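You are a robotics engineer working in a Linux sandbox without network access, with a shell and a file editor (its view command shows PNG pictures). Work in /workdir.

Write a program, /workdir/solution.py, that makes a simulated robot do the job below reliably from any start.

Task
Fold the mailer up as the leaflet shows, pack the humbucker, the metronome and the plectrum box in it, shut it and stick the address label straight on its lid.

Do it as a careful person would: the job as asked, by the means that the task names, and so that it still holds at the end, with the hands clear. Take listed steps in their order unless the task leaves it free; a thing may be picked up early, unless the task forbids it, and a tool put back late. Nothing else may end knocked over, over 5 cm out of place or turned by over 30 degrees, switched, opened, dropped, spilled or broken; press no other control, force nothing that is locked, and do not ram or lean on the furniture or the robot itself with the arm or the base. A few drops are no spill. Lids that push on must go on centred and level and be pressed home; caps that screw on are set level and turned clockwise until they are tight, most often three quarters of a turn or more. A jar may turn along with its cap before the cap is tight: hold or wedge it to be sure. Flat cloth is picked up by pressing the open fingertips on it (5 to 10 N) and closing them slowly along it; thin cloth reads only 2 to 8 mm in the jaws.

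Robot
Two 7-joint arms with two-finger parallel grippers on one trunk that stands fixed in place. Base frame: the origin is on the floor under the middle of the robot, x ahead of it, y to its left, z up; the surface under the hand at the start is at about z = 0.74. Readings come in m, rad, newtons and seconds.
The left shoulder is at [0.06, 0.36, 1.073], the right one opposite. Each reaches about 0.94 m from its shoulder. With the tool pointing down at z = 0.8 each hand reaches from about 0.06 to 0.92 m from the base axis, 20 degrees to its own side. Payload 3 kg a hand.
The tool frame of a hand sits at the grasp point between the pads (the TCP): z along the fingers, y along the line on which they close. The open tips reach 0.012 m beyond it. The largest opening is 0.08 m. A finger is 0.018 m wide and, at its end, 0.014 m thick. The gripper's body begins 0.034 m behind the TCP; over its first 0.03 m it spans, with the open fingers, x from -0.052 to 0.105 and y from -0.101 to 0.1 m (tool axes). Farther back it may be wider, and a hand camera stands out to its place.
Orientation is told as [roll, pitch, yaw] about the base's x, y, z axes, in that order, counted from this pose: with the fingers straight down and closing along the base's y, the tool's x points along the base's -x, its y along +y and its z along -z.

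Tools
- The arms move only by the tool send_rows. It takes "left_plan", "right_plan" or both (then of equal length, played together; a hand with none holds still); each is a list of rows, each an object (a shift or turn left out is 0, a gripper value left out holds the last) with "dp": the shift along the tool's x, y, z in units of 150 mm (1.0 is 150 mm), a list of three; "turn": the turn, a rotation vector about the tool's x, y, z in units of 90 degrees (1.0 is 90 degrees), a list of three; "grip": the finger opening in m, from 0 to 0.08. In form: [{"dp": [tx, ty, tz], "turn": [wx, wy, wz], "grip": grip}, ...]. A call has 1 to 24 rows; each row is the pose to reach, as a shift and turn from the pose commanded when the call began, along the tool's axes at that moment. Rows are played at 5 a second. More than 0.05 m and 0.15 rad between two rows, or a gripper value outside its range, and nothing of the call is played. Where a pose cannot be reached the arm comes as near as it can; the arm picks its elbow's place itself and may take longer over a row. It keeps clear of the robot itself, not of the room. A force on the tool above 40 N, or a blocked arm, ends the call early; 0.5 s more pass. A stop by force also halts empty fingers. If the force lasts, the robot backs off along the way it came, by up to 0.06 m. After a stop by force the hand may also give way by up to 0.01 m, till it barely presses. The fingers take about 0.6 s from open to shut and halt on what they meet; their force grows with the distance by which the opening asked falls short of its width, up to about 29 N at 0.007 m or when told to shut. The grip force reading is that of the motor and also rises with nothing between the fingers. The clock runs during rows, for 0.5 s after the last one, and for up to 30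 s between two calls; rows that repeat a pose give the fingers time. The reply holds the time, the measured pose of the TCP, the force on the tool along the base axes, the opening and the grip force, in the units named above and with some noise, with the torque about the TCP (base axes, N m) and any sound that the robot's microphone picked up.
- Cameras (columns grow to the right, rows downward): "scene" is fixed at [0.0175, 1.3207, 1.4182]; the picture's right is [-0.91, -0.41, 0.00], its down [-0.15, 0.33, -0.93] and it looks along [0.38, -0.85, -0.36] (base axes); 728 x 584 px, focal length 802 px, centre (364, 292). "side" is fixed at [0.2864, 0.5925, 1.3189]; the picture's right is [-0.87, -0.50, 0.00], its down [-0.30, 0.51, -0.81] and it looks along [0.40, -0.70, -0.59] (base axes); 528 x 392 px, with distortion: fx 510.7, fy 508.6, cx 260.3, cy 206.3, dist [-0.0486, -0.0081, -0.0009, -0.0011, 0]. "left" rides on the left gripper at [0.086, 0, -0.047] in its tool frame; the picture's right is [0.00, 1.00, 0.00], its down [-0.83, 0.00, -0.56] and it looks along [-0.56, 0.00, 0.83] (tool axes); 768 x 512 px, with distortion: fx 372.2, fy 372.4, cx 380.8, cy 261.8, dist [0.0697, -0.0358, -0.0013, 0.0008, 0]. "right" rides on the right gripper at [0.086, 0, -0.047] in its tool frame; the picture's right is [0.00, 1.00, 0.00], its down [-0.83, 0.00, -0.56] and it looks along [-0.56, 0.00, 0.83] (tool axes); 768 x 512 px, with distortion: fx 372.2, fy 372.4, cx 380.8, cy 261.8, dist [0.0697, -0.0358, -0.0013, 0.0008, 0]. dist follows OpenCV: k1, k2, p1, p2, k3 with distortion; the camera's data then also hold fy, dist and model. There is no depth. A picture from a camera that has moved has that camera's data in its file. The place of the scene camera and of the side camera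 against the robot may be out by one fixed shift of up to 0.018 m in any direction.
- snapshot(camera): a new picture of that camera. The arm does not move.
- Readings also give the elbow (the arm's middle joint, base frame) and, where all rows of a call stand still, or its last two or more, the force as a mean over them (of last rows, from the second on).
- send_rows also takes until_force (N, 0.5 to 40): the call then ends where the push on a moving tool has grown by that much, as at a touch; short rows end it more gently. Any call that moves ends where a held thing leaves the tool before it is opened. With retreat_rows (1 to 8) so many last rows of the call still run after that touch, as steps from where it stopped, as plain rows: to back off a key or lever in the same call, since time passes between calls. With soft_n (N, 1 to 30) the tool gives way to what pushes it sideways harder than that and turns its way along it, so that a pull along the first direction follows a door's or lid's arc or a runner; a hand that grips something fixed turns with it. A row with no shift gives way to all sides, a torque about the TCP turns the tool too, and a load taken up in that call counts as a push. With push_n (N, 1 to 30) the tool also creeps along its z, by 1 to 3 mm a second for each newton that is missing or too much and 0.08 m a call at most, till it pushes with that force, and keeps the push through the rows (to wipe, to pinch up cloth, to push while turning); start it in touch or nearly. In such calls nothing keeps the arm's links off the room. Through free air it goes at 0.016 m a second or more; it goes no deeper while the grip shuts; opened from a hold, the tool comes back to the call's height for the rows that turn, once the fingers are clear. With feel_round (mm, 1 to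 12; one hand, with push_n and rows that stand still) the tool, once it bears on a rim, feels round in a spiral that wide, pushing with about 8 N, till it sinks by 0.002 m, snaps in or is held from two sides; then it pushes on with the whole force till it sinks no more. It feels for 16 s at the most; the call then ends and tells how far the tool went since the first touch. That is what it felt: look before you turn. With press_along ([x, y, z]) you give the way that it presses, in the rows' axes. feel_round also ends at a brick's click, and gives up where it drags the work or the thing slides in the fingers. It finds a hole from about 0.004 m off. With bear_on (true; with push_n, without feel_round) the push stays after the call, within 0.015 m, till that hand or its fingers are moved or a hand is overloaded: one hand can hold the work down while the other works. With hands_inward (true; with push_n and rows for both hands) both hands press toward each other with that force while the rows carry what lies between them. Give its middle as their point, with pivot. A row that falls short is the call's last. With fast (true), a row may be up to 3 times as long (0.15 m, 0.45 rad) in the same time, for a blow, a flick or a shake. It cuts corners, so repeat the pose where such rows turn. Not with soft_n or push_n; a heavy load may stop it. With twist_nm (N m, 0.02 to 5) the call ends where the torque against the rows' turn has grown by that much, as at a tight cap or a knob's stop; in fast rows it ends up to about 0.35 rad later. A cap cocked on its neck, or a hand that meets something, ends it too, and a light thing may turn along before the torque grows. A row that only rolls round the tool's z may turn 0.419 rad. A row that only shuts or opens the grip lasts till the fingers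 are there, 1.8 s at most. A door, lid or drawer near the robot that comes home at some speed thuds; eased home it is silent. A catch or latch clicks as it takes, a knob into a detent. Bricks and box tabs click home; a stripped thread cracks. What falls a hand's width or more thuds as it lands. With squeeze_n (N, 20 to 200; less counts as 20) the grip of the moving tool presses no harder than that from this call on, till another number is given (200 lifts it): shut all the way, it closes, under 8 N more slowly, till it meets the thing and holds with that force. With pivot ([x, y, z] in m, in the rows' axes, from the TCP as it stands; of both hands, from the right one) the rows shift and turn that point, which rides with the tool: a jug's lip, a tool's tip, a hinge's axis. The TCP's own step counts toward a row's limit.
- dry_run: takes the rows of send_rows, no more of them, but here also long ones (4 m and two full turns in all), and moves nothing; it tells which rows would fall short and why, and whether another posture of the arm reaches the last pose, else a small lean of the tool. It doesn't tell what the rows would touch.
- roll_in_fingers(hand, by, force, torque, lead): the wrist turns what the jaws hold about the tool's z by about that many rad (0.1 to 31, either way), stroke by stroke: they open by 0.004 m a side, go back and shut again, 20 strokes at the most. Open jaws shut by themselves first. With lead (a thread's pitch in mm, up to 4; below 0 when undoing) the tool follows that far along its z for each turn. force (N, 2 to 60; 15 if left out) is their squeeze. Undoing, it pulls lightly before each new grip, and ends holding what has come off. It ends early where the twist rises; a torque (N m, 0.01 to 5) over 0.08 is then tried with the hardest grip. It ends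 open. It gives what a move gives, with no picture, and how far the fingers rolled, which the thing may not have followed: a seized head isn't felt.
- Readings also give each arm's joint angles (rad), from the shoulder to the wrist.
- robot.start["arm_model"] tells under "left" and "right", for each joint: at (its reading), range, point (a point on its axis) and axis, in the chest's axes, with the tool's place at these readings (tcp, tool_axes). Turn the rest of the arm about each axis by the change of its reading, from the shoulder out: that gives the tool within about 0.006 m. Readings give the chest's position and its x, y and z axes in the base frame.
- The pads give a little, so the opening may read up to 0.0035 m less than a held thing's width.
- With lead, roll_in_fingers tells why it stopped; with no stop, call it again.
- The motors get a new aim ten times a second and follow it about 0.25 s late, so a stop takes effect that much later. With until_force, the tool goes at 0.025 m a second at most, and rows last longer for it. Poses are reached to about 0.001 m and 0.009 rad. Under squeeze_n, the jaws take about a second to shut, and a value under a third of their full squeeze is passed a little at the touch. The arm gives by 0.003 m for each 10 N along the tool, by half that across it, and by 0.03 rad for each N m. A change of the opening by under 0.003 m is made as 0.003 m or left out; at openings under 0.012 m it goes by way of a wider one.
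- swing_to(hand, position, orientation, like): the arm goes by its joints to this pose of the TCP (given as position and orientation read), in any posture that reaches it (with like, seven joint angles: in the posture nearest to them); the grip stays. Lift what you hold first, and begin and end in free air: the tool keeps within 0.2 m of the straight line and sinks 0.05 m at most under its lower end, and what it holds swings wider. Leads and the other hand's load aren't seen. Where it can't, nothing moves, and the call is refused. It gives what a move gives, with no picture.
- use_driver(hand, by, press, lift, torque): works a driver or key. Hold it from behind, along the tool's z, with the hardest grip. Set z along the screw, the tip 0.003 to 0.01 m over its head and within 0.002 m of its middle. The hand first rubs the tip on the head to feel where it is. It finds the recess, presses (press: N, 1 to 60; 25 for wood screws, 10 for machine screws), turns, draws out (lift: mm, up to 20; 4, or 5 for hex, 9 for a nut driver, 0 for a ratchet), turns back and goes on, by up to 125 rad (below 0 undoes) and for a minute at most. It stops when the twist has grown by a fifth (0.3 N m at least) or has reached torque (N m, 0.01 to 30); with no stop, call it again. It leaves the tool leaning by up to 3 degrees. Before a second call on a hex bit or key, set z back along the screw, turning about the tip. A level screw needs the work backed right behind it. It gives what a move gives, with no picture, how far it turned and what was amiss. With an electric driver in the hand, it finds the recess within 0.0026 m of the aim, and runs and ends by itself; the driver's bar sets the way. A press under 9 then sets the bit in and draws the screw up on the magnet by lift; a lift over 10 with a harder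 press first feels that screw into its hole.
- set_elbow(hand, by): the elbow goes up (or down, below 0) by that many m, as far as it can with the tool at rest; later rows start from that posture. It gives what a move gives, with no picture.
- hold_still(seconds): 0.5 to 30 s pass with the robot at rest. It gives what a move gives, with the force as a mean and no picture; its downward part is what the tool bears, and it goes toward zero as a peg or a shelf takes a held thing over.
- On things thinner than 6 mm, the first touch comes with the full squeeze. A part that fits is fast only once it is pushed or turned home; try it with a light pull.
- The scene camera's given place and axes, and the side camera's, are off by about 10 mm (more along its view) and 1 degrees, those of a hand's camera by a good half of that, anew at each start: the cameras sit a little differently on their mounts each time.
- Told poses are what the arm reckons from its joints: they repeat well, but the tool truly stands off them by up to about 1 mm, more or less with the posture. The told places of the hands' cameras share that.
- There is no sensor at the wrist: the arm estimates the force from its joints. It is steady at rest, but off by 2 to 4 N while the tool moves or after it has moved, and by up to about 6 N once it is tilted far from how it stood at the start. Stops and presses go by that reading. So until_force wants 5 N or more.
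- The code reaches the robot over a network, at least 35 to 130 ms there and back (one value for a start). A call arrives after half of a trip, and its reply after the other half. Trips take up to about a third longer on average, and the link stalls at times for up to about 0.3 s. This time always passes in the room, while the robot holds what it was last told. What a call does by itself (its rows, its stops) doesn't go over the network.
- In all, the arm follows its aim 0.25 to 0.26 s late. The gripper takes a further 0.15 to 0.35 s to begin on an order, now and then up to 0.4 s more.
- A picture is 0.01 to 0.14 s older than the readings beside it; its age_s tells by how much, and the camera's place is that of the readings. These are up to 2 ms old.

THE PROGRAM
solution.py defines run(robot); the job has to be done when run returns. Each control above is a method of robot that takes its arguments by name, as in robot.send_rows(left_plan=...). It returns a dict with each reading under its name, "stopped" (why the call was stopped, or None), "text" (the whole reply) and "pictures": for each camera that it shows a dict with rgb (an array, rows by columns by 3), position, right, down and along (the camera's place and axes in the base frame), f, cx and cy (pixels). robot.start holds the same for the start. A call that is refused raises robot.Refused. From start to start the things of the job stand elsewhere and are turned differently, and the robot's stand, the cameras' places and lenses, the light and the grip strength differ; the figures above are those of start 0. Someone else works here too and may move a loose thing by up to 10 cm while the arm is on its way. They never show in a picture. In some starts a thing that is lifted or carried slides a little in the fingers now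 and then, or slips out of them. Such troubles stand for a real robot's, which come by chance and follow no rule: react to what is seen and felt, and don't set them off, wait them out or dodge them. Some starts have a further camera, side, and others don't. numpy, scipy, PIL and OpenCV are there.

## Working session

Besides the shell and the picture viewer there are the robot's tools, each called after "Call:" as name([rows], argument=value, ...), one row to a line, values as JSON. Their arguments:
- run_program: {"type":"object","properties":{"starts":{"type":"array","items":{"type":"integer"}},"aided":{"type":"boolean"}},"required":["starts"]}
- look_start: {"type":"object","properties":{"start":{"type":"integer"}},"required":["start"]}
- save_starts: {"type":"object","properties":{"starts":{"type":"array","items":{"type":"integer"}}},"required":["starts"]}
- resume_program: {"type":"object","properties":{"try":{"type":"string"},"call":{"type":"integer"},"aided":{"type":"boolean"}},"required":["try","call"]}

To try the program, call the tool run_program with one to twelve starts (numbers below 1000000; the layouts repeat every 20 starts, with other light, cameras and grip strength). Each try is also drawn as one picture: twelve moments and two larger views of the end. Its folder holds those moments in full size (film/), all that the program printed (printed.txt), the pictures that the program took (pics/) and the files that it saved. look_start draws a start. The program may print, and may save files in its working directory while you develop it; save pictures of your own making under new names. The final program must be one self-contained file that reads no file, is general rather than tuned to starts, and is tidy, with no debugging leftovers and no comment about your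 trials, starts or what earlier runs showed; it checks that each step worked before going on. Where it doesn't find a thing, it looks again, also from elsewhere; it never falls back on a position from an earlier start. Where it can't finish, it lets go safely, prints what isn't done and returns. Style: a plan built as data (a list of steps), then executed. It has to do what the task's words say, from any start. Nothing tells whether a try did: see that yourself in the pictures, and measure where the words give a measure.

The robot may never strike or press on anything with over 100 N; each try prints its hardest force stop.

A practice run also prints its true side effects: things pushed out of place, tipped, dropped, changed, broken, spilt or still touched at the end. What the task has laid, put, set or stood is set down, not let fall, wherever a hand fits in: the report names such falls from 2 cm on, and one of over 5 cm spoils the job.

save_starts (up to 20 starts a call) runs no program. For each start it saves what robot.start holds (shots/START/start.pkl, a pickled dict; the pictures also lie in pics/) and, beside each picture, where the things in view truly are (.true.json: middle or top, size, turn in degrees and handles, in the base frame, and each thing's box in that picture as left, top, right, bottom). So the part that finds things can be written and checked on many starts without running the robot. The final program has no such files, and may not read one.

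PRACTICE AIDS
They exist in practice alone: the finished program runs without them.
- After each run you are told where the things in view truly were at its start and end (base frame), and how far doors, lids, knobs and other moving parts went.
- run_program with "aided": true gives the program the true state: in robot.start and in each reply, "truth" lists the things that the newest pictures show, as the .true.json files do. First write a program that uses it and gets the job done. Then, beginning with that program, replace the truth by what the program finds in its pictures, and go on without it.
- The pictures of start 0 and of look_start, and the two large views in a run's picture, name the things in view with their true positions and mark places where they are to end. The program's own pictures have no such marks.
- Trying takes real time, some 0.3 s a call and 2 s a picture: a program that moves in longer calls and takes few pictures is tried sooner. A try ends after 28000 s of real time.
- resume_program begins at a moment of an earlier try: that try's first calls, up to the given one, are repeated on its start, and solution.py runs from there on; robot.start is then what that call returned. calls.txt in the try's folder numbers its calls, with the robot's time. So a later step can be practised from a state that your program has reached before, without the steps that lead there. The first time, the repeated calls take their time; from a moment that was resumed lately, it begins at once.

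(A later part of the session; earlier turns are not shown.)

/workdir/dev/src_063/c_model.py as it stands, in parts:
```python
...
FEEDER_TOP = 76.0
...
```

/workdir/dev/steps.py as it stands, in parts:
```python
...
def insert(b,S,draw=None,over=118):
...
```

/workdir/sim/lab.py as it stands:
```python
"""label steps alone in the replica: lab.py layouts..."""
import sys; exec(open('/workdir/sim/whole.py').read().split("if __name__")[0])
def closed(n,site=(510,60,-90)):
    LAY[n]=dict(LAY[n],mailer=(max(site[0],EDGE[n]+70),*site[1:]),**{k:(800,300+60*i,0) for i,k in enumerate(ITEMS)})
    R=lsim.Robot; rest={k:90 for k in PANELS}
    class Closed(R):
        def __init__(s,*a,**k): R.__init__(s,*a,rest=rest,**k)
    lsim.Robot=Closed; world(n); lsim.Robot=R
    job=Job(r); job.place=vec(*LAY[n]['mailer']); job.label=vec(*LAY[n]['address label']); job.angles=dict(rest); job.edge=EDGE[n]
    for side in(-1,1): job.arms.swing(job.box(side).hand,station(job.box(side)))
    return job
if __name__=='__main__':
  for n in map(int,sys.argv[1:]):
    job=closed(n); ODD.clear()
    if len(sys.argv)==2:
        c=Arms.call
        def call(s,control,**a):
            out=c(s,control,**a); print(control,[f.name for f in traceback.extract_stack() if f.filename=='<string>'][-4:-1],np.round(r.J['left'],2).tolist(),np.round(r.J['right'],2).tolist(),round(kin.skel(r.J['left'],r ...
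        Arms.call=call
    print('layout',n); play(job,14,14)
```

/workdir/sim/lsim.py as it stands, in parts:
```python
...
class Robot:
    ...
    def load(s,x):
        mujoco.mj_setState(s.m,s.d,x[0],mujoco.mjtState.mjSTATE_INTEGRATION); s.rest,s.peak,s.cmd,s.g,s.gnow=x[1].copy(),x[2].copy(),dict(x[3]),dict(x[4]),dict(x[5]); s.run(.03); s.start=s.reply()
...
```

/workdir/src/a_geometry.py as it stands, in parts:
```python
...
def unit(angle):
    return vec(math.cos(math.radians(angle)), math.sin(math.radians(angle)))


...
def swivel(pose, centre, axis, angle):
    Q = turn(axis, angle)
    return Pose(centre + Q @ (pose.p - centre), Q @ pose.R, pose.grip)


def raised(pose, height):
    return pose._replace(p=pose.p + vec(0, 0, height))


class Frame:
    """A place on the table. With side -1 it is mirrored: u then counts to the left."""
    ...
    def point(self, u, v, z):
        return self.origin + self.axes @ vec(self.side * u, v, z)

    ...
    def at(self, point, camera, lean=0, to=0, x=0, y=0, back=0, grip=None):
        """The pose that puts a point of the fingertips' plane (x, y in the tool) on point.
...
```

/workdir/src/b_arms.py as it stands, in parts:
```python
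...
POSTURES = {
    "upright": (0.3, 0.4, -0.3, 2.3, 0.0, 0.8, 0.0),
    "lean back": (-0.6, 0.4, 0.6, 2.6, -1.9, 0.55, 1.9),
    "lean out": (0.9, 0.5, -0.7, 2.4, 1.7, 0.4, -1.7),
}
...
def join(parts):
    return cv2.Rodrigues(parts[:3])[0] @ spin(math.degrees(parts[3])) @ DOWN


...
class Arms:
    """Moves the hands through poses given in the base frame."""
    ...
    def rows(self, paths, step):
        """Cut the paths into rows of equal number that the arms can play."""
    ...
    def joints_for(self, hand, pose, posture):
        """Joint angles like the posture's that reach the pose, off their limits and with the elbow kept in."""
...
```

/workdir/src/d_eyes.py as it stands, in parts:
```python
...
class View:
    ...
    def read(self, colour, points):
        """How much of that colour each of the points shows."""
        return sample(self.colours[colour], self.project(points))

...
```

```bash
cd /workdir && python3 sim/lab.py 8 2>&1 | cut -c1-260 | head -40; sed -n 1,251p sim/lsim.py | grep -n "swing_to" ; grep -n "def swing_to" -A22 sim/lsim.py | cut -c1-260
```

```text
layout 8
== 14 lay the label on the lid
swing_to ['sight_label', 'views_from', 'travel'] [0.5, -0.14, -0.28, 2.47, -0.05, 0.8, -1.31] [0.25, -0.1, -0.29, 2.43, -0.04, 0.81, -0.01] 0.64 {}
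hold_still ['views_from', 'travel', 'swing'] [0.5, -0.14, -0.28, 2.47, -0.05, 0.8, -1.31] [0.25, -0.1, -0.29, 2.43, -0.04, 0.81, -0.01] 0.64 {}
send_rows ['travel', 'swing', 'go'] [0.5, -0.14, -0.28, 2.47, -0.05, 0.8, -1.31] [0.25, -0.1, -0.29, 2.43, -0.04, 0.81, -0.01] 0.64 {}
hold_still ['peel_label', 'sight_label', 'views_from'] [0.5, -0.14, -0.28, 2.47, -0.05, 0.8, -1.31] [0.25, -0.1, -0.29, 2.43, -0.04, 0.81, -0.01] 0.64 {}
swing_to ['carry_out', 'stick_label', 'peel_label'] [0.5, -0.14, -0.28, 2.47, -0.05, 0.8, -1.31] [-1.02, -0.29, 0.73, 2.74, -2.18, -0.15, -0.13] 0.649 {'watch elbow y': -0.441}
hold_still ['stick_label', 'peel_label', 'swing'] [0.5, -0.14, -0.28, 2.47, -0.05, 0.8, -1.31] [-1.02, -0.29, 0.73, 2.74, -2.18, -0.15, -0.13] 0.649 {}
send_rows ['peel_label', 'swing', 'go'] [0.5, -0.14, -0.28, 2.47, -0.05, 0.8, -1.31] [-1.02, -0.29, 0.73, 2.74, -2.18, -0.15, -0.13] 0.649 {'watch elbow y': -0.441}
send_rows ['stick_label', 'peel_label', 'go'] [0.5, -0.14, -0.28, 2.47, -0.05, 0.8, -1.31] [-0.94, 0.29, 0.65, 2.56, -2.35, 0.26, -0.14] 0.663 {'watch elbow y': -0.464}
send_rows ['stick_label', 'peel_label', 'go'] [0.5, -0.14, -0.28, 2.47, -0.05, 0.8, -1.31] [-0.9, 0.21, 0.63, 2.55, -2.19, 0.2, -0.26] 0.648 {'watch elbow y': -0.464}
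send_rows ['stick_label', 'peel_label', 'go'] [0.5, -0.14, -0.28, 2.47, -0.05, 0.8, -1.31] [-0.98, 0.21, 0.66, 2.59, -2.41, 0.2, -0.09] 0.676 {'watch elbow y': -0.474}
send_rows ['stick_label', 'peel_label', 'go'] [0.5, -0.14, -0.28, 2.47, -0.05, 0.8, -1.31] [1.06, 0.36, -1.29, 2.92, -0.48, -0.46, -1.72] 0.612 {'watch elbow y': -0.526}
send_rows ['stick_label', 'peel_label', 'go'] [0.5, -0.14, -0.28, 2.47, -0.05, 0.8, -1.31] [2.43, 0.27, -2.75, 2.93, -0.78, -0.09, -1.62] 0.673 {'watch right q4': 2.94, 'watch elbow y': -0.441}
send_rows ['lay_label', 'travel', 'go'] [0.41, -0.03, -0.41, 2.29, -0.01, 0.88, -1.56] [2.43, 0.27, -2.75, 2.93, -0.78, -0.09, -1.62] 0.695 {}
swing_to ['carry_out', 'stick_label', 'lay_label'] [0.41, -0.03, -0.41, 2.29, -0.01, 0.88, -1.56] [0.35, 0.54, 0.73, 1.93, -1.23, 1.32, 0.31] 0.269 {}
hold_still ['stick_label', 'lay_label', 'swing'] [0.41, -0.03, -0.41, 2.29, -0.01, 0.88, -1.56] [0.35, 0.54, 0.73, 1.93, -1.23, 1.32, 0.31] 0.269 {}
send_rows ['lay_label', 'swing', 'go'] [0.41, -0.03, -0.41, 2.29, -0.01, 0.88, -1.56] [0.36, 0.54, 0.73, 1.93, -1.23, 1.32, 0.31] 0.269 {}
send_rows ['stick_label', 'lay_label', 'go'] [0.41, -0.03, -0.41, 2.29, -0.01, 0.88, -1.56] [0.51, 0.72, 0.59, 1.92, -1.52, 1.39, 0.65] 0.345 {}
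send_rows ['stick_label', 'lay_label', 'go'] [0.41, -0.03, -0.41, 2.29, -0.01, 0.88, -1.56] [0.53, 0.76, 0.57, 1.9, -1.55, 1.39, 0.68] 0.356 {}
send_rows ['stick_label', 'lay_label', 'go'] [0.41, -0.03, -0.41, 2.29, -0.01, 0.88, -1.56] [0.53, 0.78, 0.57, 1.89, -1.56, 1.39, 0.69] 0.359 {}
swing_to ['carry_out', 'stick_label', 'lay_label'] [0.35, 0.57, -0.11, 1.67, 0.48, 1.4, -2.58] [0.53, 0.78, 0.57, 1.89, -1.56, 1.39, 0.69] 0.283 {}
hold_still ['stick_label', 'lay_label', 'swing'] [0.35, 0.57, -0.11, 1.67, 0.48, 1.4, -2.58] [0.53, 0.78, 0.57, 1.89, -1.56, 1.39, 0.69] 0.283 {}
send_rows ['lay_label', 'swing', 'go'] [0.35, 0.57, -0.11, 1.67, 0.48, 1.4, -2.58] [0.53, 0.78, 0.57, 1.89, -1.56, 1.39, 0.69] 0.282 {}
send_rows ['stick_label', 'lay_label', 'go'] [0.45, 0.62, -0.04, 1.86, 0.56, 1.13, -2.57] [0.53, 0.78, 0.57, 1.89, -1.56, 1.39, 0.69] 0.185 {}
send_rows ['stick_label', 'lay_label', 'go'] [0.45, 0.64, -0.04, 1.85, 0.57, 1.11, -2.58] [0.53, 0.78, 0.57, 1.89, -1.56, 1.39, 0.69] 0.183 {'watch apart': 0.183}
send_rows ['stick_label', 'lay_label', 'go'] [0.45, 0.64, -0.04, 1.85, 0.57, 1.11, -2.58] [0.53, 0.77, 0.57, 1.89, -1.55, 1.39, 0.68] 0.181 {'watch apart': 0.181}
send_rows ['stick_label', 'lay_label', 'go'] [0.45, 0.64, -0.04, 1.85, 0.57, 1.11, -2.58] [0.55, 0.75, 0.59, 1.95, -1.53, 1.42, 0.72] 0.208 {'watch apart': 0.184}
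send_rows ['stick_label', 'lay_label', 'go'] [0.45, 0.64, -0.04, 1.85, 0.57, 1.11, -2.58] [0.56, 0.74, 0.61, 1.98, -1.51, 1.43, 0.75] 0.22 {}
send_rows ['stick_label', 'lay_label', 'go'] [0.29, 0.53, -0.15, 1.71, 0.44, 1.43, -2.65] [0.56, 0.74, 0.61, 1.98, -1.51, 1.43, 0.75] 0.331 {}
swing_to ['carry_out', 'stick_label', 'lay_label'] [0.3, -0.03, -0.3, 2.29, -0.01, 0.88, -1.56] [0.56, 0.74, 0.61, 1.98, -1.51, 1.43, 0.75] 0.379 {}
hold_still ['stick_label', 'lay_label', 'swing'] [0.3, -0.03, -0.3, 2.29, -0.01, 0.88, -1.56] [0.56, 0.74, 0.61, 1.98, -1.51, 1.43, 0.75] 0.379 {}
send_rows ['lay_label', 'swing', 'go'] [0.3, -0.03, -0.3, 2.29, -0.01, 0.88, -1.56] [0.56, 0.74, 0.61, 1.98, -1.51, 1.43, 0.75] 0.379 {}
send_rows ['stick_label', 'lay_label', 'go'] [0.3, -0.03, -0.3, 2.29, -0.01, 0.88, -1.56] [0.49, 0.54, 0.69, 2.04, -1.4, 1.43, 0.63] 0.328 {}
swing_to ['carry_out', 'stick_label', 'lay_label'] [0.3, -0.03, -0.3, 2.29, -0.01, 0.88, -1.56] [0.75, -0.02, -0.3, 2.34, -0.01, 0.82, -1.11] 0.501 {}
hold_still ['stick_label', 'lay_label', 'swing'] [0.3, -0.03, -0.3, 2.29, -0.01, 0.88, -1.56] [0.75, -0.02, -0.3, 2.34, -0.01, 0.82, -1.11] 0.501 {}
send_rows ['lay_label', 'swing', 'go'] [0.3, -0.03, -0.3, 2.29, -0.01, 0.88, -1.56] [0.75, -0.02, -0.3, 2.34, -0.01, 0.82, -1.11] 0.501 {}
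swing_to ['find_label_on_lid', 'views_from', 'travel'] [0.3, -0.03, -0.3, 2.29, -0.01, 0.88, -1.56] [0.96, 0.34, -0.27, 1.92, 0.11, 0.9, 0.63] 0.32 {}
hold_still ['views_from', 'travel', 'swing'] [0.3, -0.03, -0.3, 2.29, -0.01, 0.88, -1.56] [0.96, 0.34, -0.27, 1.92, 0.11, 0.9, 0.63] 0.32 {}
send_rows ['travel', 'swing', 'go'] [0.3, -0.03, -0.3, 2.29, -0.01, 0.88, -1.56] [0.96, 0.34, -0.27, 1.92, 0.11, 0.9, 0.64] 0.319 {}
174:    def swing_to(s,hand,position,orientation,like=None):
174:    def swing_to(s,hand,position,orientation,like=None):
175-        q0=s.J[hand]; q,e=kin.nearest(hand,q0 if like is None else like,np.array(position),Rot.from_euler('xyz',orientation).as_matrix()@DOWN)
176-        if e>1e-3: raise s.Refused('swing')
177-        for t in np.linspace(0,1,11)[1:]: s.J[hand]=q0+(q-q0)*t; s.glide({hand:kin.fk(hand,s.J[hand])[:2]},.15)
178-        s.run(.2); return s.reply()
179-    def hold_still(s,seconds):
180-        s.run(min(seconds,0.5)); rest=seconds-0.5
181-        while rest>0: s.crease(min(rest,2)); s.run(0.03); rest-=2
182-        return s.reply()
183-    def snapshot(s,camera=None): return s.reply()
184-    def dry_run(s,**k): return {'text':'every row is in reach'}
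185-    def save(s):
186-        st=np.zeros(mujoco.mj_stateSize(s.m,mujoco.mjtState.mjSTATE_INTEGRATION)); mujoco.mj_getState(s.m,s.d,st,mujoco.mjtState.mjSTATE_INTEGRATION)
187-        return st,s.rest.copy(),s.peak.copy(),dict(s.cmd),dict(s.g),dict(s.gnow)
188-    def load(s,x):
189-        mujoco.mj_setState(s.m,s.d,x[0],mujoco.mjtState.mjSTATE_INTEGRATION); s.rest,s.peak,s.cmd,s.g,s.gnow=x[1].copy(),x[2].copy(),dict(x[3]),dict(x[4]),dict(x[5]); s.run(.03); s.start=s.reply()
190-    def still(s,ang={},**hands):
191-        for n,a in ang.items(): s.d.qpos[s.q[s.names.index(n)]]=math.radians(a)
192-        for h,(p,R,g) in hands.items():
193-            a=s.m.joint(h).qposadr[0]; s.d.qpos[a:a+7]=[*p,*Rot.from_matrix(R).as_quat(scalar_first=True)]
194-            for k in(1,-1): s.d.qpos[s.m.joint(f'{h}_f{k}').qposadr[0]]=g/2
195-        mujoco.mj_kinematics(s.m,s.d)
196-    def hull(s,g):
```

```bash
cd /workdir && ls dev | head -100; cat dev/e37.py | cut -c1-240; grep -n "def .*label\|def peel" -A22 dev/steps.py | cut -c1-220 | head -90
```

```text
base.py
camutil.py
clr.py
col.py
e1.py
e10.py
e11.py
e12.py
e13.py
e14.py
e15.py
e16.py
e17.py
e18.py
e19.py
e2.py
e20.py
e21.py
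e22.py
e23.py
e24.py
e25.py
e26.py
e27.py
e28.py
e29.py
e3.py
e30.py
e31.py
e32.py
e33.py
e34.py
e35.py
e36.py
e37.py
e4.py
e5.py
e6.py
e7.py
e8.py
e9.py
ed.py
elb.py
geomfit.py
lay.py
lay2.py
maps.py
mont.py
p1.py
p2.py
p3.py
p4.py
p5.py
p6.py
pv.py
r1.py
remap.py
roll_old.py
src_063
steps.py
sw.py
def label_pose(L,v,z,lean,g=None,u=0,back=0,y=0):
    p=L.at((u,v,z),L.R(0,lean,-90),(0,y,12+back))
    return p if g is None else p+(g/1000,)
def run_(robot):
    b=Bot(robot); b.lenient=1
    F=Frame(V(.537,.083,.74),rz(-90)); G=[F]
    def say(tag,cams=('right',)):
        for c in cams: b.snap(c)
        t=b.T['address label']; print(tag,G[0].loc(t['centre']).round(1),t['yaw'],t['tilt'],t['foot_top_z'],b.r['right_gripper_width'],(G[0].M.T@b.force('right')).round(1),(G[0].M.T@b.force('left')).round(1),b.T['mailer']['centre'])
    def lay(h,g=None,back=0,dv=0): return label_pose(F,-15+dv,55.6+h,55,g,-14,back,y=0 if not g else ysign(F,F.R(0,55,-90),(0,0,-1))*g/2)
    def press(u,v,z): return F.at((u,v,55.6+5+z),F.R(135,35,135))+(0,)
    b.move(left=[F.at((-200,80,160),F.R(160,30,160))+(0,)]); b.swing('left',*press(-90,90,80),fam='C')
    b.move(left=[press(-14,24,30),press(-14,24,8)]); say('above'); b.where('left')
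    b.move(left=[press(-14,24,-3)],step=0.002); say('pressed',('right','side')); b.where('left')
    b.move(right=[lay(13,8)]*3); say('open')
    for dv in(-4,-8,-14,-25,-50):
        b.move(right=[lay(13,8,dv=dv)],step=0.003); say(f'back {dv}')
    b.move(right=[lay(80,8,dv=-60)]); say('end',('right','side'))
    b.move(left=[press(-14,24,30),press(-120,80,90)]); say('free',('right','side'))
```

```bash
cd /workdir && python3 -c "
import pickle
L=pickle.load(open('sim/layouts.pkl','rb'))
for n in range(20): print(n,[round(v) for v in L[n]['address label']],[round(v) for v in L[n]['feeder']])
"; grep -l "peel\|label" runs/*/printed.txt | tr '\n' ' '
```

```text
0 [628, -329, -107] [679, -344, -107]
1 [647, -330, -109] [697, -347, -109]
2 [676, -323, -82] [728, -316, -82]
3 [454, -343, -96] [507, -349, -96]
4 [523, -366, -119] [569, -392, -119]
5 [362, -435, -105] [413, -449, -105]
6 [483, -409, -61] [529, -383, -61]
7 [581, -386, -61] [627, -360, -61]
8 [493, -454, -56] [537, -424, -56]
9 [631, -321, -90] [684, -321, -90]
10 [629, -360, -70] [679, -342, -70]
11 [543, -342, -123] [587, -371, -123]
12 [587, -417, -60] [633, -390, -60]
13 [588, -298, -106] [639, -313, -106]
14 [591, -385, -107] [642, -400, -107]
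15 [421, -349, -103] [473, -361, -103]
16 [423, -272, -91] [476, -273, -91]
17 [607, -364, -114] [655, -386, -114]
18 [423, -335, -93] [476, -338, -93]
19 [371, -398, -79] [423, -388, -79]
runs/002_start1/printed.txt runs/051_start1/printed.txt runs/052_start1/printed.txt runs/060_start1/printed.txt runs/060_start11/printed.txt runs/060_start5/printed.txt runs/060_start8/printed.txt runs/061_start1/printed.txt runs/061_start13/printed.txt runs/061_start5/printed.txt runs/061_start8/printed.txt runs/062_start1/printed.txt runs/062_start13/printed.txt runs/062_start5/printed.txt runs/062_start8/printed.txt runs/063_start1/printed.txt runs/063_start16/printed.txt runs/063_start5/printed.txt runs/063_start9/printed.txt 
```

```bash
cd /workdir && for f in e33 e34 e35 e36; do echo "--- $f"; cat dev/$f.py | cut -c1-260; done; ls runs | tail -32 | tr '\n' ' '; for n in 055 056 057 058 059; do echo == $n; head -30 runs/${n}_start*/printed.txt | cut -c1-200; done
```

```text
--- e33
def run_(robot):
    b=Bot(robot); F=Frame(V(.535,0.081,.74),rz(-90)); b.lenient=1; S=Side(F,1); b.cmd['left']=wall_hold(S)(-5)[:2]
    insert(b,S); unbear(b,'left',wall_hold(S),60); angles(b,'end')
--- e34
def run_(robot):
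    b=Bot(robot); b.lenient=1
    b.to('left',[.5,.33,1.0]); b.to('right',[.45,-.2,1.0]); 
    L=Frame(V(.647,-.33,.74),rz(-109))
    b.swing('right',*L.at((0,-10,170),L.R(-90))); b.snap('right'); print(b.T['address label']); print([ (n,t) for n,t in b.T.items() if 'feed' in n or 'label' in n])
    b.to('right',*L.at((0,-10,110),L.R(-90))); b.snap('right')
    b.to('right',*L.at((0,-70,120),L.R(-90)));
    b.to('right',*L.at((0,-70,110),L.R(-90,25,-90))); b.snap('right')
    b.to('right',*L.at((-60,-70,130),L.R(-90)));b.to('right',*L.at((-90,-30,110),L.R(-150,15,-170))); b.snap('right')
--- e35
def label_pose(L,v,z,lean,g=None,u=0,back=0):
    p=L.at((u,v,z),L.R(0,lean,-90),(0,0,12+back))
    return p if g is None else p+(g/1000,)
def run_(robot):
    b=Bot(robot); b.lenient=1
    b.to('left',[.5,.33,1.0]); b.to('right',[.45,-.2,1.0]); 
    L=Frame(V(.647,-.33,.74),rz(-109))
    def say(tag,cams=('right',)):
        for c in cams: b.snap(c)
        t=b.T['address label']; print(tag,L.loc(t['centre']).round(1),t['yaw'],t['tilt'],t['foot_top_z'],b.r['right_gripper_width'],(L.M.T@b.force('right')).round(1),L.loc(b.T['label feeder']['centre']).round(1))
    def arc(a,r=8,v0=-10,g=None,back=0,u=-31,dz=0): return label_pose(L,v0-r*math.cos(d2r(a)),75.5+dz+r*math.sin(d2r(a)),90-a,g,u,back=back)
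    b.swing('right',*label_pose(L,-60,220,0,30))
    b.move(right=[arc(35,g=30,back=80)]); b.where('right')
    b.move(right=[arc(35)]); say('at'); b.where('right')
    b.grip('right',0); say('pinched')
    for dz,u in((2,-31),(4,-31),(7,-30),(12,-28),(20,-24),(35,-16),(60,0),(90,10)):
        b.move(right=[arc(35,u=u,dz=dz)],step=0.002,astep=0.05); say(f'{dz} {u}')
        if L.loc(b.T['label feeder']['centre'])[2]>42: break
    say('end',('side','scene'))
--- e36
def label_pose(L,v,z,lean,g=None,u=0,back=0,y=0):
    p=L.at((u,v,z),L.R(0,lean,-90),(0,y,12+back))
    return p if g is None else p+(g/1000,)
def run_(robot):
    b=Bot(robot); b.lenient=1
    b.to('left',[.5,.33,1.0]); b.to('right',[.45,-.2,1.0]); 
    L=Frame(V(.647,-.33,.74),rz(-109)); F=Frame(V(.537,.083,.74),rz(-90)); G=[L]
    def say(tag,cams=('right',)):
        for c in cams: b.snap(c)
        t=b.T['address label']; print(tag,G[0].loc(t['centre']).round(1),t['yaw'],t['tilt'],t['foot_top_z'],b.r['right_gripper_width'],(G[0].M.T@b.force('right')).round(1),(G[0].M.T@V(*b.r['right_ft_torque'])).round(2),L.loc(b.T['label feeder']['centre']).roun
    def arc(a,r=8,v0=-10,g=None,back=0,u=-31,dz=0): return label_pose(L,v0-r*math.cos(d2r(a)),75.5+dz+r*math.sin(d2r(a)),90-a,g,u,back=back)
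    b.swing('right',*label_pose(L,-60,220,0,30))
    b.move(right=[arc(35,g=30,back=80)]); b.where('right')
    b.move(right=[arc(35)]); say('at'); b.where('right')
    b.grip('right',0); say('pinched')
    for a in (4,8,14,22):
        b.move(right=[swivel(arc(35),L.W(-13,0,76),L.M[:,1]*d2r(a))],step=0.002,astep=0.04); say(f'roll {a}')
    b.move(right=[swivel(arc(35,dz=10),L.W(-13,0,86),L.M[:,1]*d2r(22))],step=0.002,astep=0.04); say('up')
    b.move(right=[arc(35,dz=30)],step=0.003,astep=0.04); say('up')
    b.move(right=[arc(35,dz=70)]); say('up'); G[0]=F
    S=Side(F,1)
    b.move(left=[F.at((-150,40,120),F.R(180,35,180))+(0.08,)]); b.where('left')
    def lay(h,g=None,back=0,dv=0): return label_pose(F,-15+dv,55.6+h,55,g,-14,back,y=0 if not g else ysign(F,F.R(0,55,-90),(0,0,-1))*g/2)
    b.move(right=[lay(90),lay(45)]); b.where('right'); say('over',('left',))
    for h in(30,24,18,14,12.5):
        b.move(right=[lay(h)],step=0.003); say(f'h {h}',('left',))
    b.move(right=[lay(13,8)]*3); say('open',('left','right'))
    for dv in(-5,-10,-16,-25,-50):
        b.move(right=[lay(13,8,dv=dv)],step=0.003); say(f'back {dv}',('left',))
    b.move(right=[lay(80,8,dv=-60)]); say('end',('left','right','side'))
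049_start1 050_start1 051_start1 052_start1 053_start1 054_start1 055_start1 056_start1 057_start1 058_start1 059_start1 059_start11 059_start15 059_start18 059_start5 059_start8 060_start1 060_start11 060_start5 060_start8 061_start1 061_start13 061_start5 061_start8 062_start1 062_start13 062_start5 062_start8 063_start1 063_start16 063_start5 063_start9 == 055
    right [0.5906, -0.3103, 0.9719] [ 0.3  0.3 71.4] cmd err [ 0.3  0.2 -0.1] w 0.0302 q [0.623, 0.098, -0.532, 2.236, 0.063, 0.829, -1.197]
    right [0.5597, -0.3006, 0.8726] [-54.9  -0.1  71.3] cmd err [-0.4 -0.5  0.7] w 0.0302 q [0.915, 0.253, -0.719, 2.482, -2.395, 0.485, 1.351]
at [ 0.  0. 76.] -109.0 0 [0.815, 0.816] 0.0302 [ 0.9 -2.6  0.3] [-0.2 52.8 37. ]
    right [0.6219, -0.3214, 0.8262] [-54.7   0.   71.2] cmd err [-0.2  0.   0.2] w 0.0302 q [0.73, 0.524, -0.595, 2.234, -2.531, 0.419, 1.553]
pinched [ 0.  0. 81.] -109.0 0 [0.815, 0.827] 0.0004 [ 0.8 -1.4  2.3] [-0.2 52.8 37. ]
45 8.5 -10 [ 0.  0. 83.] -109.0 0 [0.815, 0.83] 0.0004 [1.1 0.2 2.5] [-0.2 52.8 37. ]
60 9 -10 [ 0.  0. 84.] -109.0 0 [0.815, 0.833] 0.0004 [-0.5  1.   0.9] [-0.2 52.8 37. ]
75 9.5 -10 [ 0.  0. 85.] -109.0 0 [0.815, 0.835] 0.0002 [-1.1  4.3  0.4] [-0.2 52.8 37. ]
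   >> ['right hand out of reach, approached as far as the arm can: row 2 (row 2: joint 5, 6 at its end (1 is at the shoulder); short by 0.004 m and 0.087 rad)']
    left [0.4998, 0.3298, 0.9996] [0.  0.  0.1] cmd err [-0.2 -0.2 -0.4] w 0.08 q [0.003, -0.223, 0.065, 2.519, 0.019, 0.846, 0.056]
    right [0.6316, -0.3255, 0.8351] [-16.1  -0.5  71.1] cmd err [-5.9  1.2 -1.4] w 0.0002 q [0.384, 0.742, -0.407, 1.63, -2.845, -0.567, 1.784]
90 10 -10 [ 0.  0. 85.] -109.0 0 [0.815, 0.835] 0.0002 [-0.6  6.   2.5] [-0.2 52.8 37. ]
90 12 -10 [ 0.  0. 85.] -109.0 0 [0.815, 0.835] 0.0002 [-1.4  6.4  0.1] [-0.2 52.8 37. ]
90 15 -9 [ 0.  0. 85.] -109.0 0 [0.815, 0.835] 0.0002 [ 0.   7.6 -3.3] [-0.2 52.8 37. ]
   >> ['right hand out of reach, approached as far as the arm can: row 5 (row 5: joint 5, 6 at its end (1 is at the shoulder); short by 0.004 m and 0.017 rad)']
    left [0.4998, 0.3298, 0.9996] [0.  0.  0.1] cmd err [-0.2 -0.2 -0.4] w 0.08 q [0.003, -0.223, 0.065, 2.519, 0.019, 0.846, 0.056]
    right [0.6301, -0.3263, 0.8407] [-15.8  -0.8  71.2] cmd err [-14.1   2.7  -7.8] w 0.0002 q [0.379, 0.728, -0.407, 1.635, -2.84, -0.578, 1.77]
90 22 -3 [ 0.  0. 85.] -109.0 0 [0.815, 0.835] 0.0002 [-0.7 -2.  -8. ] [-0.2 52.8 37. ]
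   >> ['right hand out of reach, approached as far as the arm can: row 7 (row 7: joint 5, 6 at its end (1 is at the shoulder); short by 0.004 m and 0.017 rad)']
    left [0.4998, 0.3298, 0.9996] [0.  0.  0.1] cmd err [-0.2 -0.2 -0.4] w 0.08 q [0.003, -0.223, 0.065, 2.519, 0.019, 0.846, 0.056]
    right [0.6338, -0.3286, 0.8495] [-16.9  -0.9  71.3] cmd err [-20.8   4.   -9. ] w 0.0002 q [0.386, 0.712, -0.417, 1.639, -2.84, -0.572, 1.768]
90 32 8 [ 0.6  4.4 91. ] -109.0 4 [0.82, 0.843] 0.0002 [-2.1 -2.  -9.3] [ 0.1 55.  41. ]
   >> ['right hand out of reach, approached as far as the arm can: row 7 (row 7: joint 5, 6 at its end (1 is at the shoulder); short by 0.004 m and 0.017 rad)', 'stopped in row 7 (right hand): the hel
Traceback (most recent call last):
  File "solution.py", line 175, in run
    try: run_(robot)
== 056
    right [0.5905, -0.3113, 0.972] [ 0.2  0.  71.2] cmd err [ 0.2 -0.8  0. ] w 0.0302 q [0.595, 0.094, -0.508, 2.239, 0.065, 0.822, -1.199]
    right [0.5701, -0.2712, 0.8731] [-55.4  -0.1  71.2] cmd err [-0.1 -0.4  0.2] w 0.0302 q [1.035, 0.314, -0.782, 2.433, -2.293, 0.463, 1.332]
at [ 0.  0. 76.] -109.0 0 [0.815, 0.816] 0.0302 [ 0.8 -2.6  0.6] [-0.2 52.8 37. ]
    right [0.6326, -0.2924, 0.8265] [-55.3   0.   71.1] cmd err [ 0.5 -0.3 -0.5] w 0.0302 q [0.822, 0.572, -0.641, 2.185, -2.429, 0.391, 1.52]
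pinched [ 0.  0. 81.] -109.0 0 [0.815, 0.827] 0.0002 [ 0.7 -3.3 -0.1] [-0.2 52.8 37. ]
2 -31 [ 0.9  0.3 81. ] -109.0 0 [0.815, 0.827] 0.0002 [ 0.6 -2.4 -5.7] [-0.2 52.8 37. ]
4 -31 [ 0.6  1.3 83. ] -109.0 1 [0.816, 0.829] 0.0002 [ 0.9 -3.  -9.7] [ 0.4 54.1 38. ]
7 -30 [ 1.2  2.5 85. ] -109.0 2 [0.818, 0.831] 0.0002 [ -0.9  -0.5 -12.6] [ 0.4 54.1 39. ]
12 -28 [ 2.8  4.1 89. ] -108.0 4 [0.821, 0.836] 0.0002 [  0.5   1.7 -14.5] [ 1.4 54.4 41. ]
20 -24 [ 7.3  0.4 91. ] -108.0 31 [0.815, 0.847] 0.0002 [ 0.5 -0.5 -0.7] [ 1.4 51.2 37. ]
35 -16 [ 13.6  -2.7 102. ] -111.0 39 [0.821, 0.864] 0.0002 [ 0.8 -0.8  0.1] [ 1.4 51.2 37. ]
60 0 [ 30.4  -2.2 127. ] -111.0 39 [0.846, 0.888] 0.0002 [ 0.2 -1.3 -0.2] [ 1.4 51.2 37. ]
90 10 [ 39.9  -2.1 157. ] -111.0 39 [0.876, 0.919] 0.0002 [ 0.3 -0.2  0.7] [ 1.4 51.2 37. ]
end [ 39.9  -2.1 157. ] -111.0 39 [0.876, 0.919] 0.0002 [ 0.3 -0.2  0.7] [ 1.4 51.2 37. ]


                                                                                                                                                                                                        
== 057
    right [0.5906, -0.3102, 0.9724] [ 0.1 -0.1 71. ] cmd err [0.3 0.3 0.4] w 0.0296 q [0.576, 0.093, -0.487, 2.241, 0.063, 0.82, -1.19]
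    right [0.5708, -0.2719, 0.8732] [-55.2   0.   70.9] cmd err [ 0.6 -1.1  0.3] w 0.0296 q [1.031, 0.314, -0.78, 2.429, -2.283, 0.457, 1.321]
at [ 0.  0. 76.] -109.0 0 [0.815, 0.816] 0.0296 [ 2.7 -1.1  0.3] [0.23 0.22 0.22] [-0.2 52.8 37. ]
    right [0.633, -0.2926, 0.8266] [-55.    0.2  70.9] cmd err [ 0.9 -0.5 -0.4] w 0.0296 q [0.84, 0.581, -0.661, 2.18, -2.423, 0.375, 1.524]
pinched [ 0.  0. 81.] -109.0 0 [0.815, 0.827] 0.0002 [ 2.1 -1.9  0.2] [0.16 0.27 0.03] [-0.2 52.8 37. ]
roll 4 [ 0.9  0.3 83. ] -109.0 2 [0.815, 0.83] 0.0002 [ 4.1 -2.7  0.3] [0.17 0.23 0.02] [-0.2 52.8 37. ]
roll 8 [ 0.9  0.3 83. ] -109.0 2 [0.815, 0.832] 0.0002 [ 4.2 -1.8 -0.9] [0.16 0.27 0.1 ] [-0.2 52.8 37. ]
roll 14 [ 1.9  0.7 85. ] -109.0 3 [0.815, 0.835] 0.0002 [ 3.1 -3.2  0.3] [0.14 0.25 0.08] [-0.2 52.8 37. ]
roll 22 [ 2.5  1.9 86. ] -109.0 2 [0.815, 0.837] 0.0002 [ 1.3 -2.9  0.5] [0.27 0.33 0.01] [-0.2 52.8 37. ]
up [ 2.2  2.9 91. ] -107.0 15 [0.815, 0.847] 0.0002 [ 1.8 -1.6 -0.1] [0.34 0.36 0.04] [-0.2 52.8 37. ]
up [-0.9 -3.5 98. ] -113.0 40 [0.817, 0.859] 0.0002 [ 1.9 -1.2  0.3] [0.34 0.28 0.11] [-0.2 52.8 37. ]
up [  0.   -3.2 138. ] -113.0 40 [0.856, 0.899] 0.0002 [ 0.6 -0.9  0. ] [ 0.37  0.14 -0.04] [-0.2 52.8 37. ]
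    left [0.578, 0.2404, 0.8705] [  0.3 -35.2 -90.3] cmd err [1.  0.5 0.7] w 0.0798 q [0.024, 0.307, 0.079, 2.264, 0.946, 0.752, -2.246]
    right [0.5131, 0.0962, 0.8473] [-55.2  -0.1  90. ] cmd err [ 0.9 -0.8 -0.2] w 0.0002 q [0.77, 0.555, 0.136, 2.023, -1.799, 0.764, 0.859]
over [18. -1. 88.] -93.0 38 [0.808, 0.848] 0.0002 [ 1.9 -1.4  0.2] [0.32 0.15 0.1 ] [-0.2 52.8 37. ]
h 30 [17. -0. 74.] -92.0 36 [0.796, 0.833] 0.0002 [ 0.9 -0.7  0.1] [0.27 0.15 0.12] [-0.2 52.8 37. ]
h 24 [17.  1. 71.] -91.0 28 [0.796, 0.826] 0.0002 [ 0.9 -1.2 -0.2] [0.32 0.17 0.14] [-0.2 52.8 37. ]
h 18 [17.  2. 68.] -91.0 19 [0.796, 0.82] 0.0002 [ 1.7 -1.4 -0.5] [0.36 0.26 0.2 ] [-0.2 52.8 37. ]
h 14 [17.  2. 66.] -91.0 14 [0.796, 0.816] 0.0002 [ 1.6 -0.8 -0.2] [0.28 0.28 0.19] [-0.2 52.8 37. ]
h 12.5 [17.  2. 65.] -91.0 12 [0.796, 0.815] 0.0002 [ 2.2 -0.9  1.1] [0.27 0.26 0.23] [-0.2 52.8 37. ]
open [17.  4. 66.] -91.0 16 [0.796, 0.815] 0.0084 [ 0.7 -1.2  0.1] [ 0.36  0.18 -0.07] [-0.2 52.8 37. ]
back -5 [17. -2. 66.] -91.0 17 [0.796, 0.815] 0.0084 [ 0.5 -1.3  1. ] [ 0.22  0.26 -0.02] [-0.2 52.8 37. ]
back -10 [17. -6. 66.] -91.0 17 [0.796, 0.815] 0.0084 [ 0.8 -1.2  0.5] [0.2  0.29 0.05] [-0.2 52.8 37. ]
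back -16 [ 18. -12.  66.] -91.0 17 [0.796, 0.815] 0.0084 [ 0.7 -0.3  0.2] [0.24 0.27 0.05] [-0.2 52.8 37. ]
back -25 [ 17. -21.  66.] -91.0 17 [0.796, 0.815] 0.0084 [ 1.6 -2.5 -0.8] [0.39 0.3  0.05] [-0.2 52.8 37. ]
back -50 [ 17. -46.  66.] -91.0 16 [0.796, 0.815] 0.0084 [ 2.1 -0.4  0.8] [0.21 0.25 0.1 ] [-0.2 52.8 37. ]
end [ 14. -66. 115.] -107.0 46 [0.822, 0.888] 0.0082 [ 3.2 -2.1 -0.8] [0.47 0.26 0.12] [-0.2 52.8 37. ]


                                                                                                                                                                                                        
== 058
    left [0.6318, 0.1776, 0.8904] [   0.1  -35.  -135. ] cmd err [-0.1 -0.3 -0. ] w 0.0 q [0.581, 0.649, -0.499, 1.689, 0.77, 1.4, -2.594]
above [17.  2. 65.] -91.0 12 [0.796, 0.815] 0.0002 [ 2.2 -1.5  0.5] [ 0.8 -1.6  1.7] [0.537, 0.083, 0.741]
    left [0.5662, 0.1019, 0.8176] [   0.1  -35.  -135. ] cmd err [ 0.3  0.  -0.8] w 0.0 q [0.707, 0.653, -0.419, 1.881, 0.88, 1.173, -2.604]
pressed [17.  3. 65.] -89.0 22 [0.795, 0.814] 0.0002 [ 1.5  1.2 -1.1] [-0.  -3.8 11.1] [0.537, 0.083, 0.741]
    left [0.5659, 0.1019, 0.8108] [   0.2  -35.  -135.1] cmd err [0.  0.  3.4] w 0.0 q [0.7, 0.665, -0.41, 1.88, 0.887, 1.162, -2.613]
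open [17.  3. 65.] -89.0 21 [0.794, 0.816] 0.0084 [ 1.4 -1.4 -1.4] [-0.1 -3.3 10.5] [0.537, 0.083, 0.741]
back -4 [17.  2. 64.] -90.0 17 [0.794, 0.813] 0.0084 [ 2.5 -1.5 -0.6] [ 0.1 -3.  10.5] [0.537, 0.083, 0.741]
back -8 [17.  2. 62.] -90.0 13 [0.794, 0.811] 0.0084 [ 1.6 -0.8 -0.8] [ 0.2 -2.7 10.1] [0.537, 0.083, 0.741]
back -14 [17.  1. 54.] -91.0 2 [0.793, 0.796] 0.0084 [ 1.  -1.3 -0.2] [ 0.1 -2.9 10.3] [0.537, 0.082, 0.741]
back -25 [17.  1. 54.] -91.0 2 [0.793, 0.796] 0.0084 [ 0.6 -1.8  0.2] [ 0.1 -2.9 10.5] [0.537, 0.082, 0.741]
back -50 [17.  1. 54.] -91.0 2 [0.793, 0.796] 0.0084 [ 1.6 -0.9 -0.1] [ 0.2 -3.  10.3] [0.537, 0.082, 0.741]
end [17.  1. 54.] -91.0 2 [0.793, 0.796] 0.0084 [1.3 0.4 1. ] [ 0.1 -2.9 10.4] [0.537, 0.082, 0.741]
free [17.  1. 54.] -91.0 2 [0.793, 0.796] 0.0084 [ 1.7 -0.5  0.9] [-1.1  0.3  1.3] [0.537, 0.082, 0.741]


                                                                                                                                                                                                        
== 059
==> runs/059_start1/printed.txt <==
Traceback (most recent call last):
  File "solution.py", line 251, in run
    r=arms.call('snapshot',camera=h); print('POSE',h,r[h+'_position'],r[h+'_orientation'],r[h+'_joint angles'],r['pictures'][h]['age_s'])
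                                                     ~^^^^^^^^^^^^^^^
KeyError: 'left_position'

==> runs/059_start11/printed.txt <==
Traceback (most recent call last):
  File "solution.py", line 251, in run
    r=arms.call('snapshot',camera=h); print('POSE',h,r[h+'_position'],r[h+'_orientation'],r[h+'_joint angles'],r['pictures'][h]['age_s'])
                                                     ~^^^^^^^^^^^^^^^
KeyError: 'left_position'

==> runs/059_start15/printed.txt <==
Traceback (most recent call last):
  File "solution.py", line 251, in run
    r=arms.call('snapshot',camera=h); print('POSE',h,r[h+'_position'],r[h+'_orientation'],r[h+'_joint angles'],r['pictures'][h]['age_s'])
                                                     ~^^^^^^^^^^^^^^^
KeyError: 'left_position'

==> runs/059_start18/printed.txt <==
Traceback (most recent call last):
  File "solution.py", line 251, in run
    r=arms.call('snapshot',camera=h); print('POSE',h,r[h+'_position'],r[h+'_orientation'],r[h+'_joint angles'],r['pictures'][h]['age_s'])
                                                     ~^^^^^^^^^^^^^^^
KeyError: 'left_position'

==> runs/059_start5/printed.txt <==
Traceback (most recent call last):
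  File "solution.py", line 251, in run
    r=arms.call('snapshot',camera=h); print('POSE',h,r[h+'_position'],r[h+'_orientation'],r[h+'_joint angles'],r['pictures'][h]['age_s'])
                                                     ~^^^^^^^^^^^^^^^
KeyError: 'left_position'

==> runs/059_start8/printed.txt <==
Traceback (most recent call last):
  File "solution.py", line 251, in run
    r=arms.call('snapshot',camera=h); print('POSE',h,r[h+'_position'],r[h+'_orientation'],r[h+'_joint angles'],r['pictures'][h]['age_s'])
                                                     ~^^^^^^^^^^^^^^^
KeyError: 'left_position'
```

```bash
cd /workdir && cat > sim/k8.py <<'EOF'
import sys,pickle,glob; sys.path.insert(0,'/workdir/sim'); import kin
exec(''.join(open(f).read() for f in sorted(glob.glob('/workdir/src/[a-j]_*.py'))))
LAY=pickle.load(open('/workdir/sim/layouts.pkl','rb'))
class Rb: start=kin._st
arms=Arms(Rb()); lo,hi=kin.M['right']['range'].T
def ul(frame,edge,pitch,skew,U,grip=0,back=0):
    pose = frame.at((U, *edge), 0, 90 - pitch, -90, y=grip / 2, back=back - 12, grip=grip)
    return swivel(pose, frame.point(U, *edge), pose.R[:, 1], skew)
def path(n,skew,U,roll,pitch=72):
    f=Frame(*LAY[n]['address label'])
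    bent=lambda a,g,gap=0,back=0: ul(f,(-10-gap,FEEDER_TOP-.5)+20*unit(180-a),pitch,skew,U,g,back)
    held=bent(pitch,0); rolled=[swivel(held,f.point(math.copysign(13,U),0,76),f.axes[:,1],a*roll/22*(1 if U<0 else -1)) for a in range(2,24,2)]
    return [bent(-20,80,5,120),bent(-20,80,5,30),bent(-20,80,5),*[bent(a,80) for a in(0,36,72)],bent(72,40),held,*rolled,raised(rolled[-1],10),raised(held,30),raised(held,110)]
def run_(n,skew,U,roll,post):
    P=path(n,skew,U,roll); q=arms.joints_for('right',P[0],post); q0=q.copy(); arms.aim['right']=P[0]; m=9;ey=0;s=9;E=0
    for p in arms.rows({'right':P},10)['right']:
        q,e=kin.ik('right',q,p.p/1000,p.R); m=min(m,np.minimum(q-lo,hi-q).min()); ey=min(ey,kin.fk('right',q)[2][2:4,1].min()); s=min(s,abs(q[5])); E=max(E,e)
    return m,ey,s,E,q0
if __name__=='__main__':
  POSTURES['lean in']=(0.0,0.4,0.0,2.5,-1.6,0.6,1.6)
  for skew,U,roll in((25,-31,22),(40,-31,22),(50,-31,22),(25,31,22),(35,31,15)):
   for post in('lean back','lean in'):
    R=[run_(n,skew,U,roll,post) for n in range(20)]
    print(skew,U,post); print('  margin',*[f'{r[0]:.2f}'[1:]+('!' if r[3]>1e-3 else '') for r in R]); print('  elbow ',*[f'{-r[1]*1000:.0f}' for r in R]); print('  q6    ',*[f'{r[2]:.2f}'[1:] for r in R])
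EOF
python3 sim/k8.py
```

```text
25 -31 lean back
  margin .79 .86 .87 .24 .48 .00 .08 .37 .08! .76 .58 .56 .38 .68 .65 .16 .19 .72 .15 .00!
  elbow  428 430 453 372 428 464 444 469 494 443 477 412 490 423 434 371 383 422 386 636
  q6     .45 .49 .38 .09 .38 .03 .00 .09 .00 .37 .27 .44 .08 .44 .35 .11 .12 .42 .06 .01
25 -31 lean in
  margin .76 .83 .84 .23 .45 .00 .09 .38 .08 .72 .57 .54 .39 .65 .62 .16 .19 .70 .16 .00!
  elbow  380 385 404 394 363 463 406 443 446 383 420 364 464 364 384 399 402 380 392 637
  q6     .33 .38 .26 .06 .25 .03 .00 .01 .01 .22 .12 .33 .00 .29 .23 .11 .11 .33 .06 .01
40 -31 lean back
  margin .90 .94 .94 .28 .58 .03 .09 .40 .19 .83 .65 .69 .39 .79 .73 .20 .24 .84 .19 .00!
  elbow  441 451 443 384 408 364 404 431 471 436 440 416 445 437 422 380 367 431 370 630
  q6     .86 .92 .67 .43 .72 .33 .09 .23 .01 .70 .44 .82 .20 .85 .69 .44 .45 .81 .38 .36
40 -31 lean in
  margin .87 .95 .91 .28 .57 .03 .09 .40 .11 .80 .64 .67 .39 .76 .71 .21 .24 .82 .19 .00!
  elbow  368 372 368 378 363 405 384 379 411 361 371 365 391 357 371 383 389 373 394 630
  q6     .67 .72 .47 .41 .62 .39 .05 .09 .02 .50 .25 .70 .05 .65 .56 .45 .45 .68 .40 .36
50 -31 lean back
  margin .90 .90 .98 .34 .68 .06 .13 .42 .09 .88 .70 .80 .40 .87 .82 .27 .31 .94 .24 .00
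  elbow  443 412 434 394 422 383 389 417 428 429 426 426 432 406 435 398 375 446 384 586
  q6     .11 .07 .87 .68 .99 .51 .30 .42 .24 .92 .61 .08 .38 .02 .96 .68 .70 .10 .61 .42
50 -31 lean in
  margin .97 .96 .96 .34 .66 .07 .13 .42 .08 .86 .69 .78 .40 .85 .79 .27 .31 .91 .24 .00
  elbow  359 363 353 367 362 386 376 366 396 351 357 364 379 351 365 370 371 368 380 582
  q6     .90 .95 .65 .63 .86 .58 .27 .28 .18 .71 .42 .94 .23 .88 .79 .67 .67 .91 .61 .45
25 31 lean back
  margin .79 .87 .84 .18 .47 .00! .12 .46 .28 .74 .62 .57 .49 .68 .64 .11 .14 .73 .10 .18
  elbow  415 411 415 366 409 663 532 460 474 425 453 432 479 423 443 380 390 421 390 293
  q6     .80 .83 .58 .48 .75 .72 .01 .18 .01 .67 .41 .88 .14 .83 .74 .50 .51 .81 .45 .00
25 31 lean in
  margin .78 .86 .83 .20 .47 .00! .20 .46 .21 .73 .61 .57 .48 .67 .63 .11 .14 .72 .10 .00!
  elbow  364 369 370 391 362 663 396 393 427 361 378 360 410 358 372 391 392 369 391 605
  q6     .67 .72 .46 .44 .63 .72 .06 .10 .00 .50 .24 .71 .06 .65 .57 .50 .51 .68 .45 .01
35 31 lean back
  margin .87 .95 .91 .23 .56 .00 .21 .47 .31 .79 .64 .68 .49 .76 .71 .16 .20 .82 .14 .00!
  elbow  409 409 411 377 421 526 436 445 451 414 442 411 462 410 418 368 366 411 365 590
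  q6     .03 .06 .79 .70 .01 .63 .12 .32 .06 .88 .56 .08 .28 .05 .93 .73 .74 .02 .67 .06
35 31 lean in
  margin .86 .94 .89 .25 .56 .00 .19 .47 .28 .78 .64 .67 .50 .75 .70 .18 .22 .81 .15 .00!
  elbow  359 360 359 381 360 527 387 381 403 357 365 359 396 355 365 394 407 365 398 593
  q6     .90 .94 .64 .67 .86 .63 .24 .29 .11 .71 .44 .95 .23 .88 .80 .70 .70 .91 .65 .06
```

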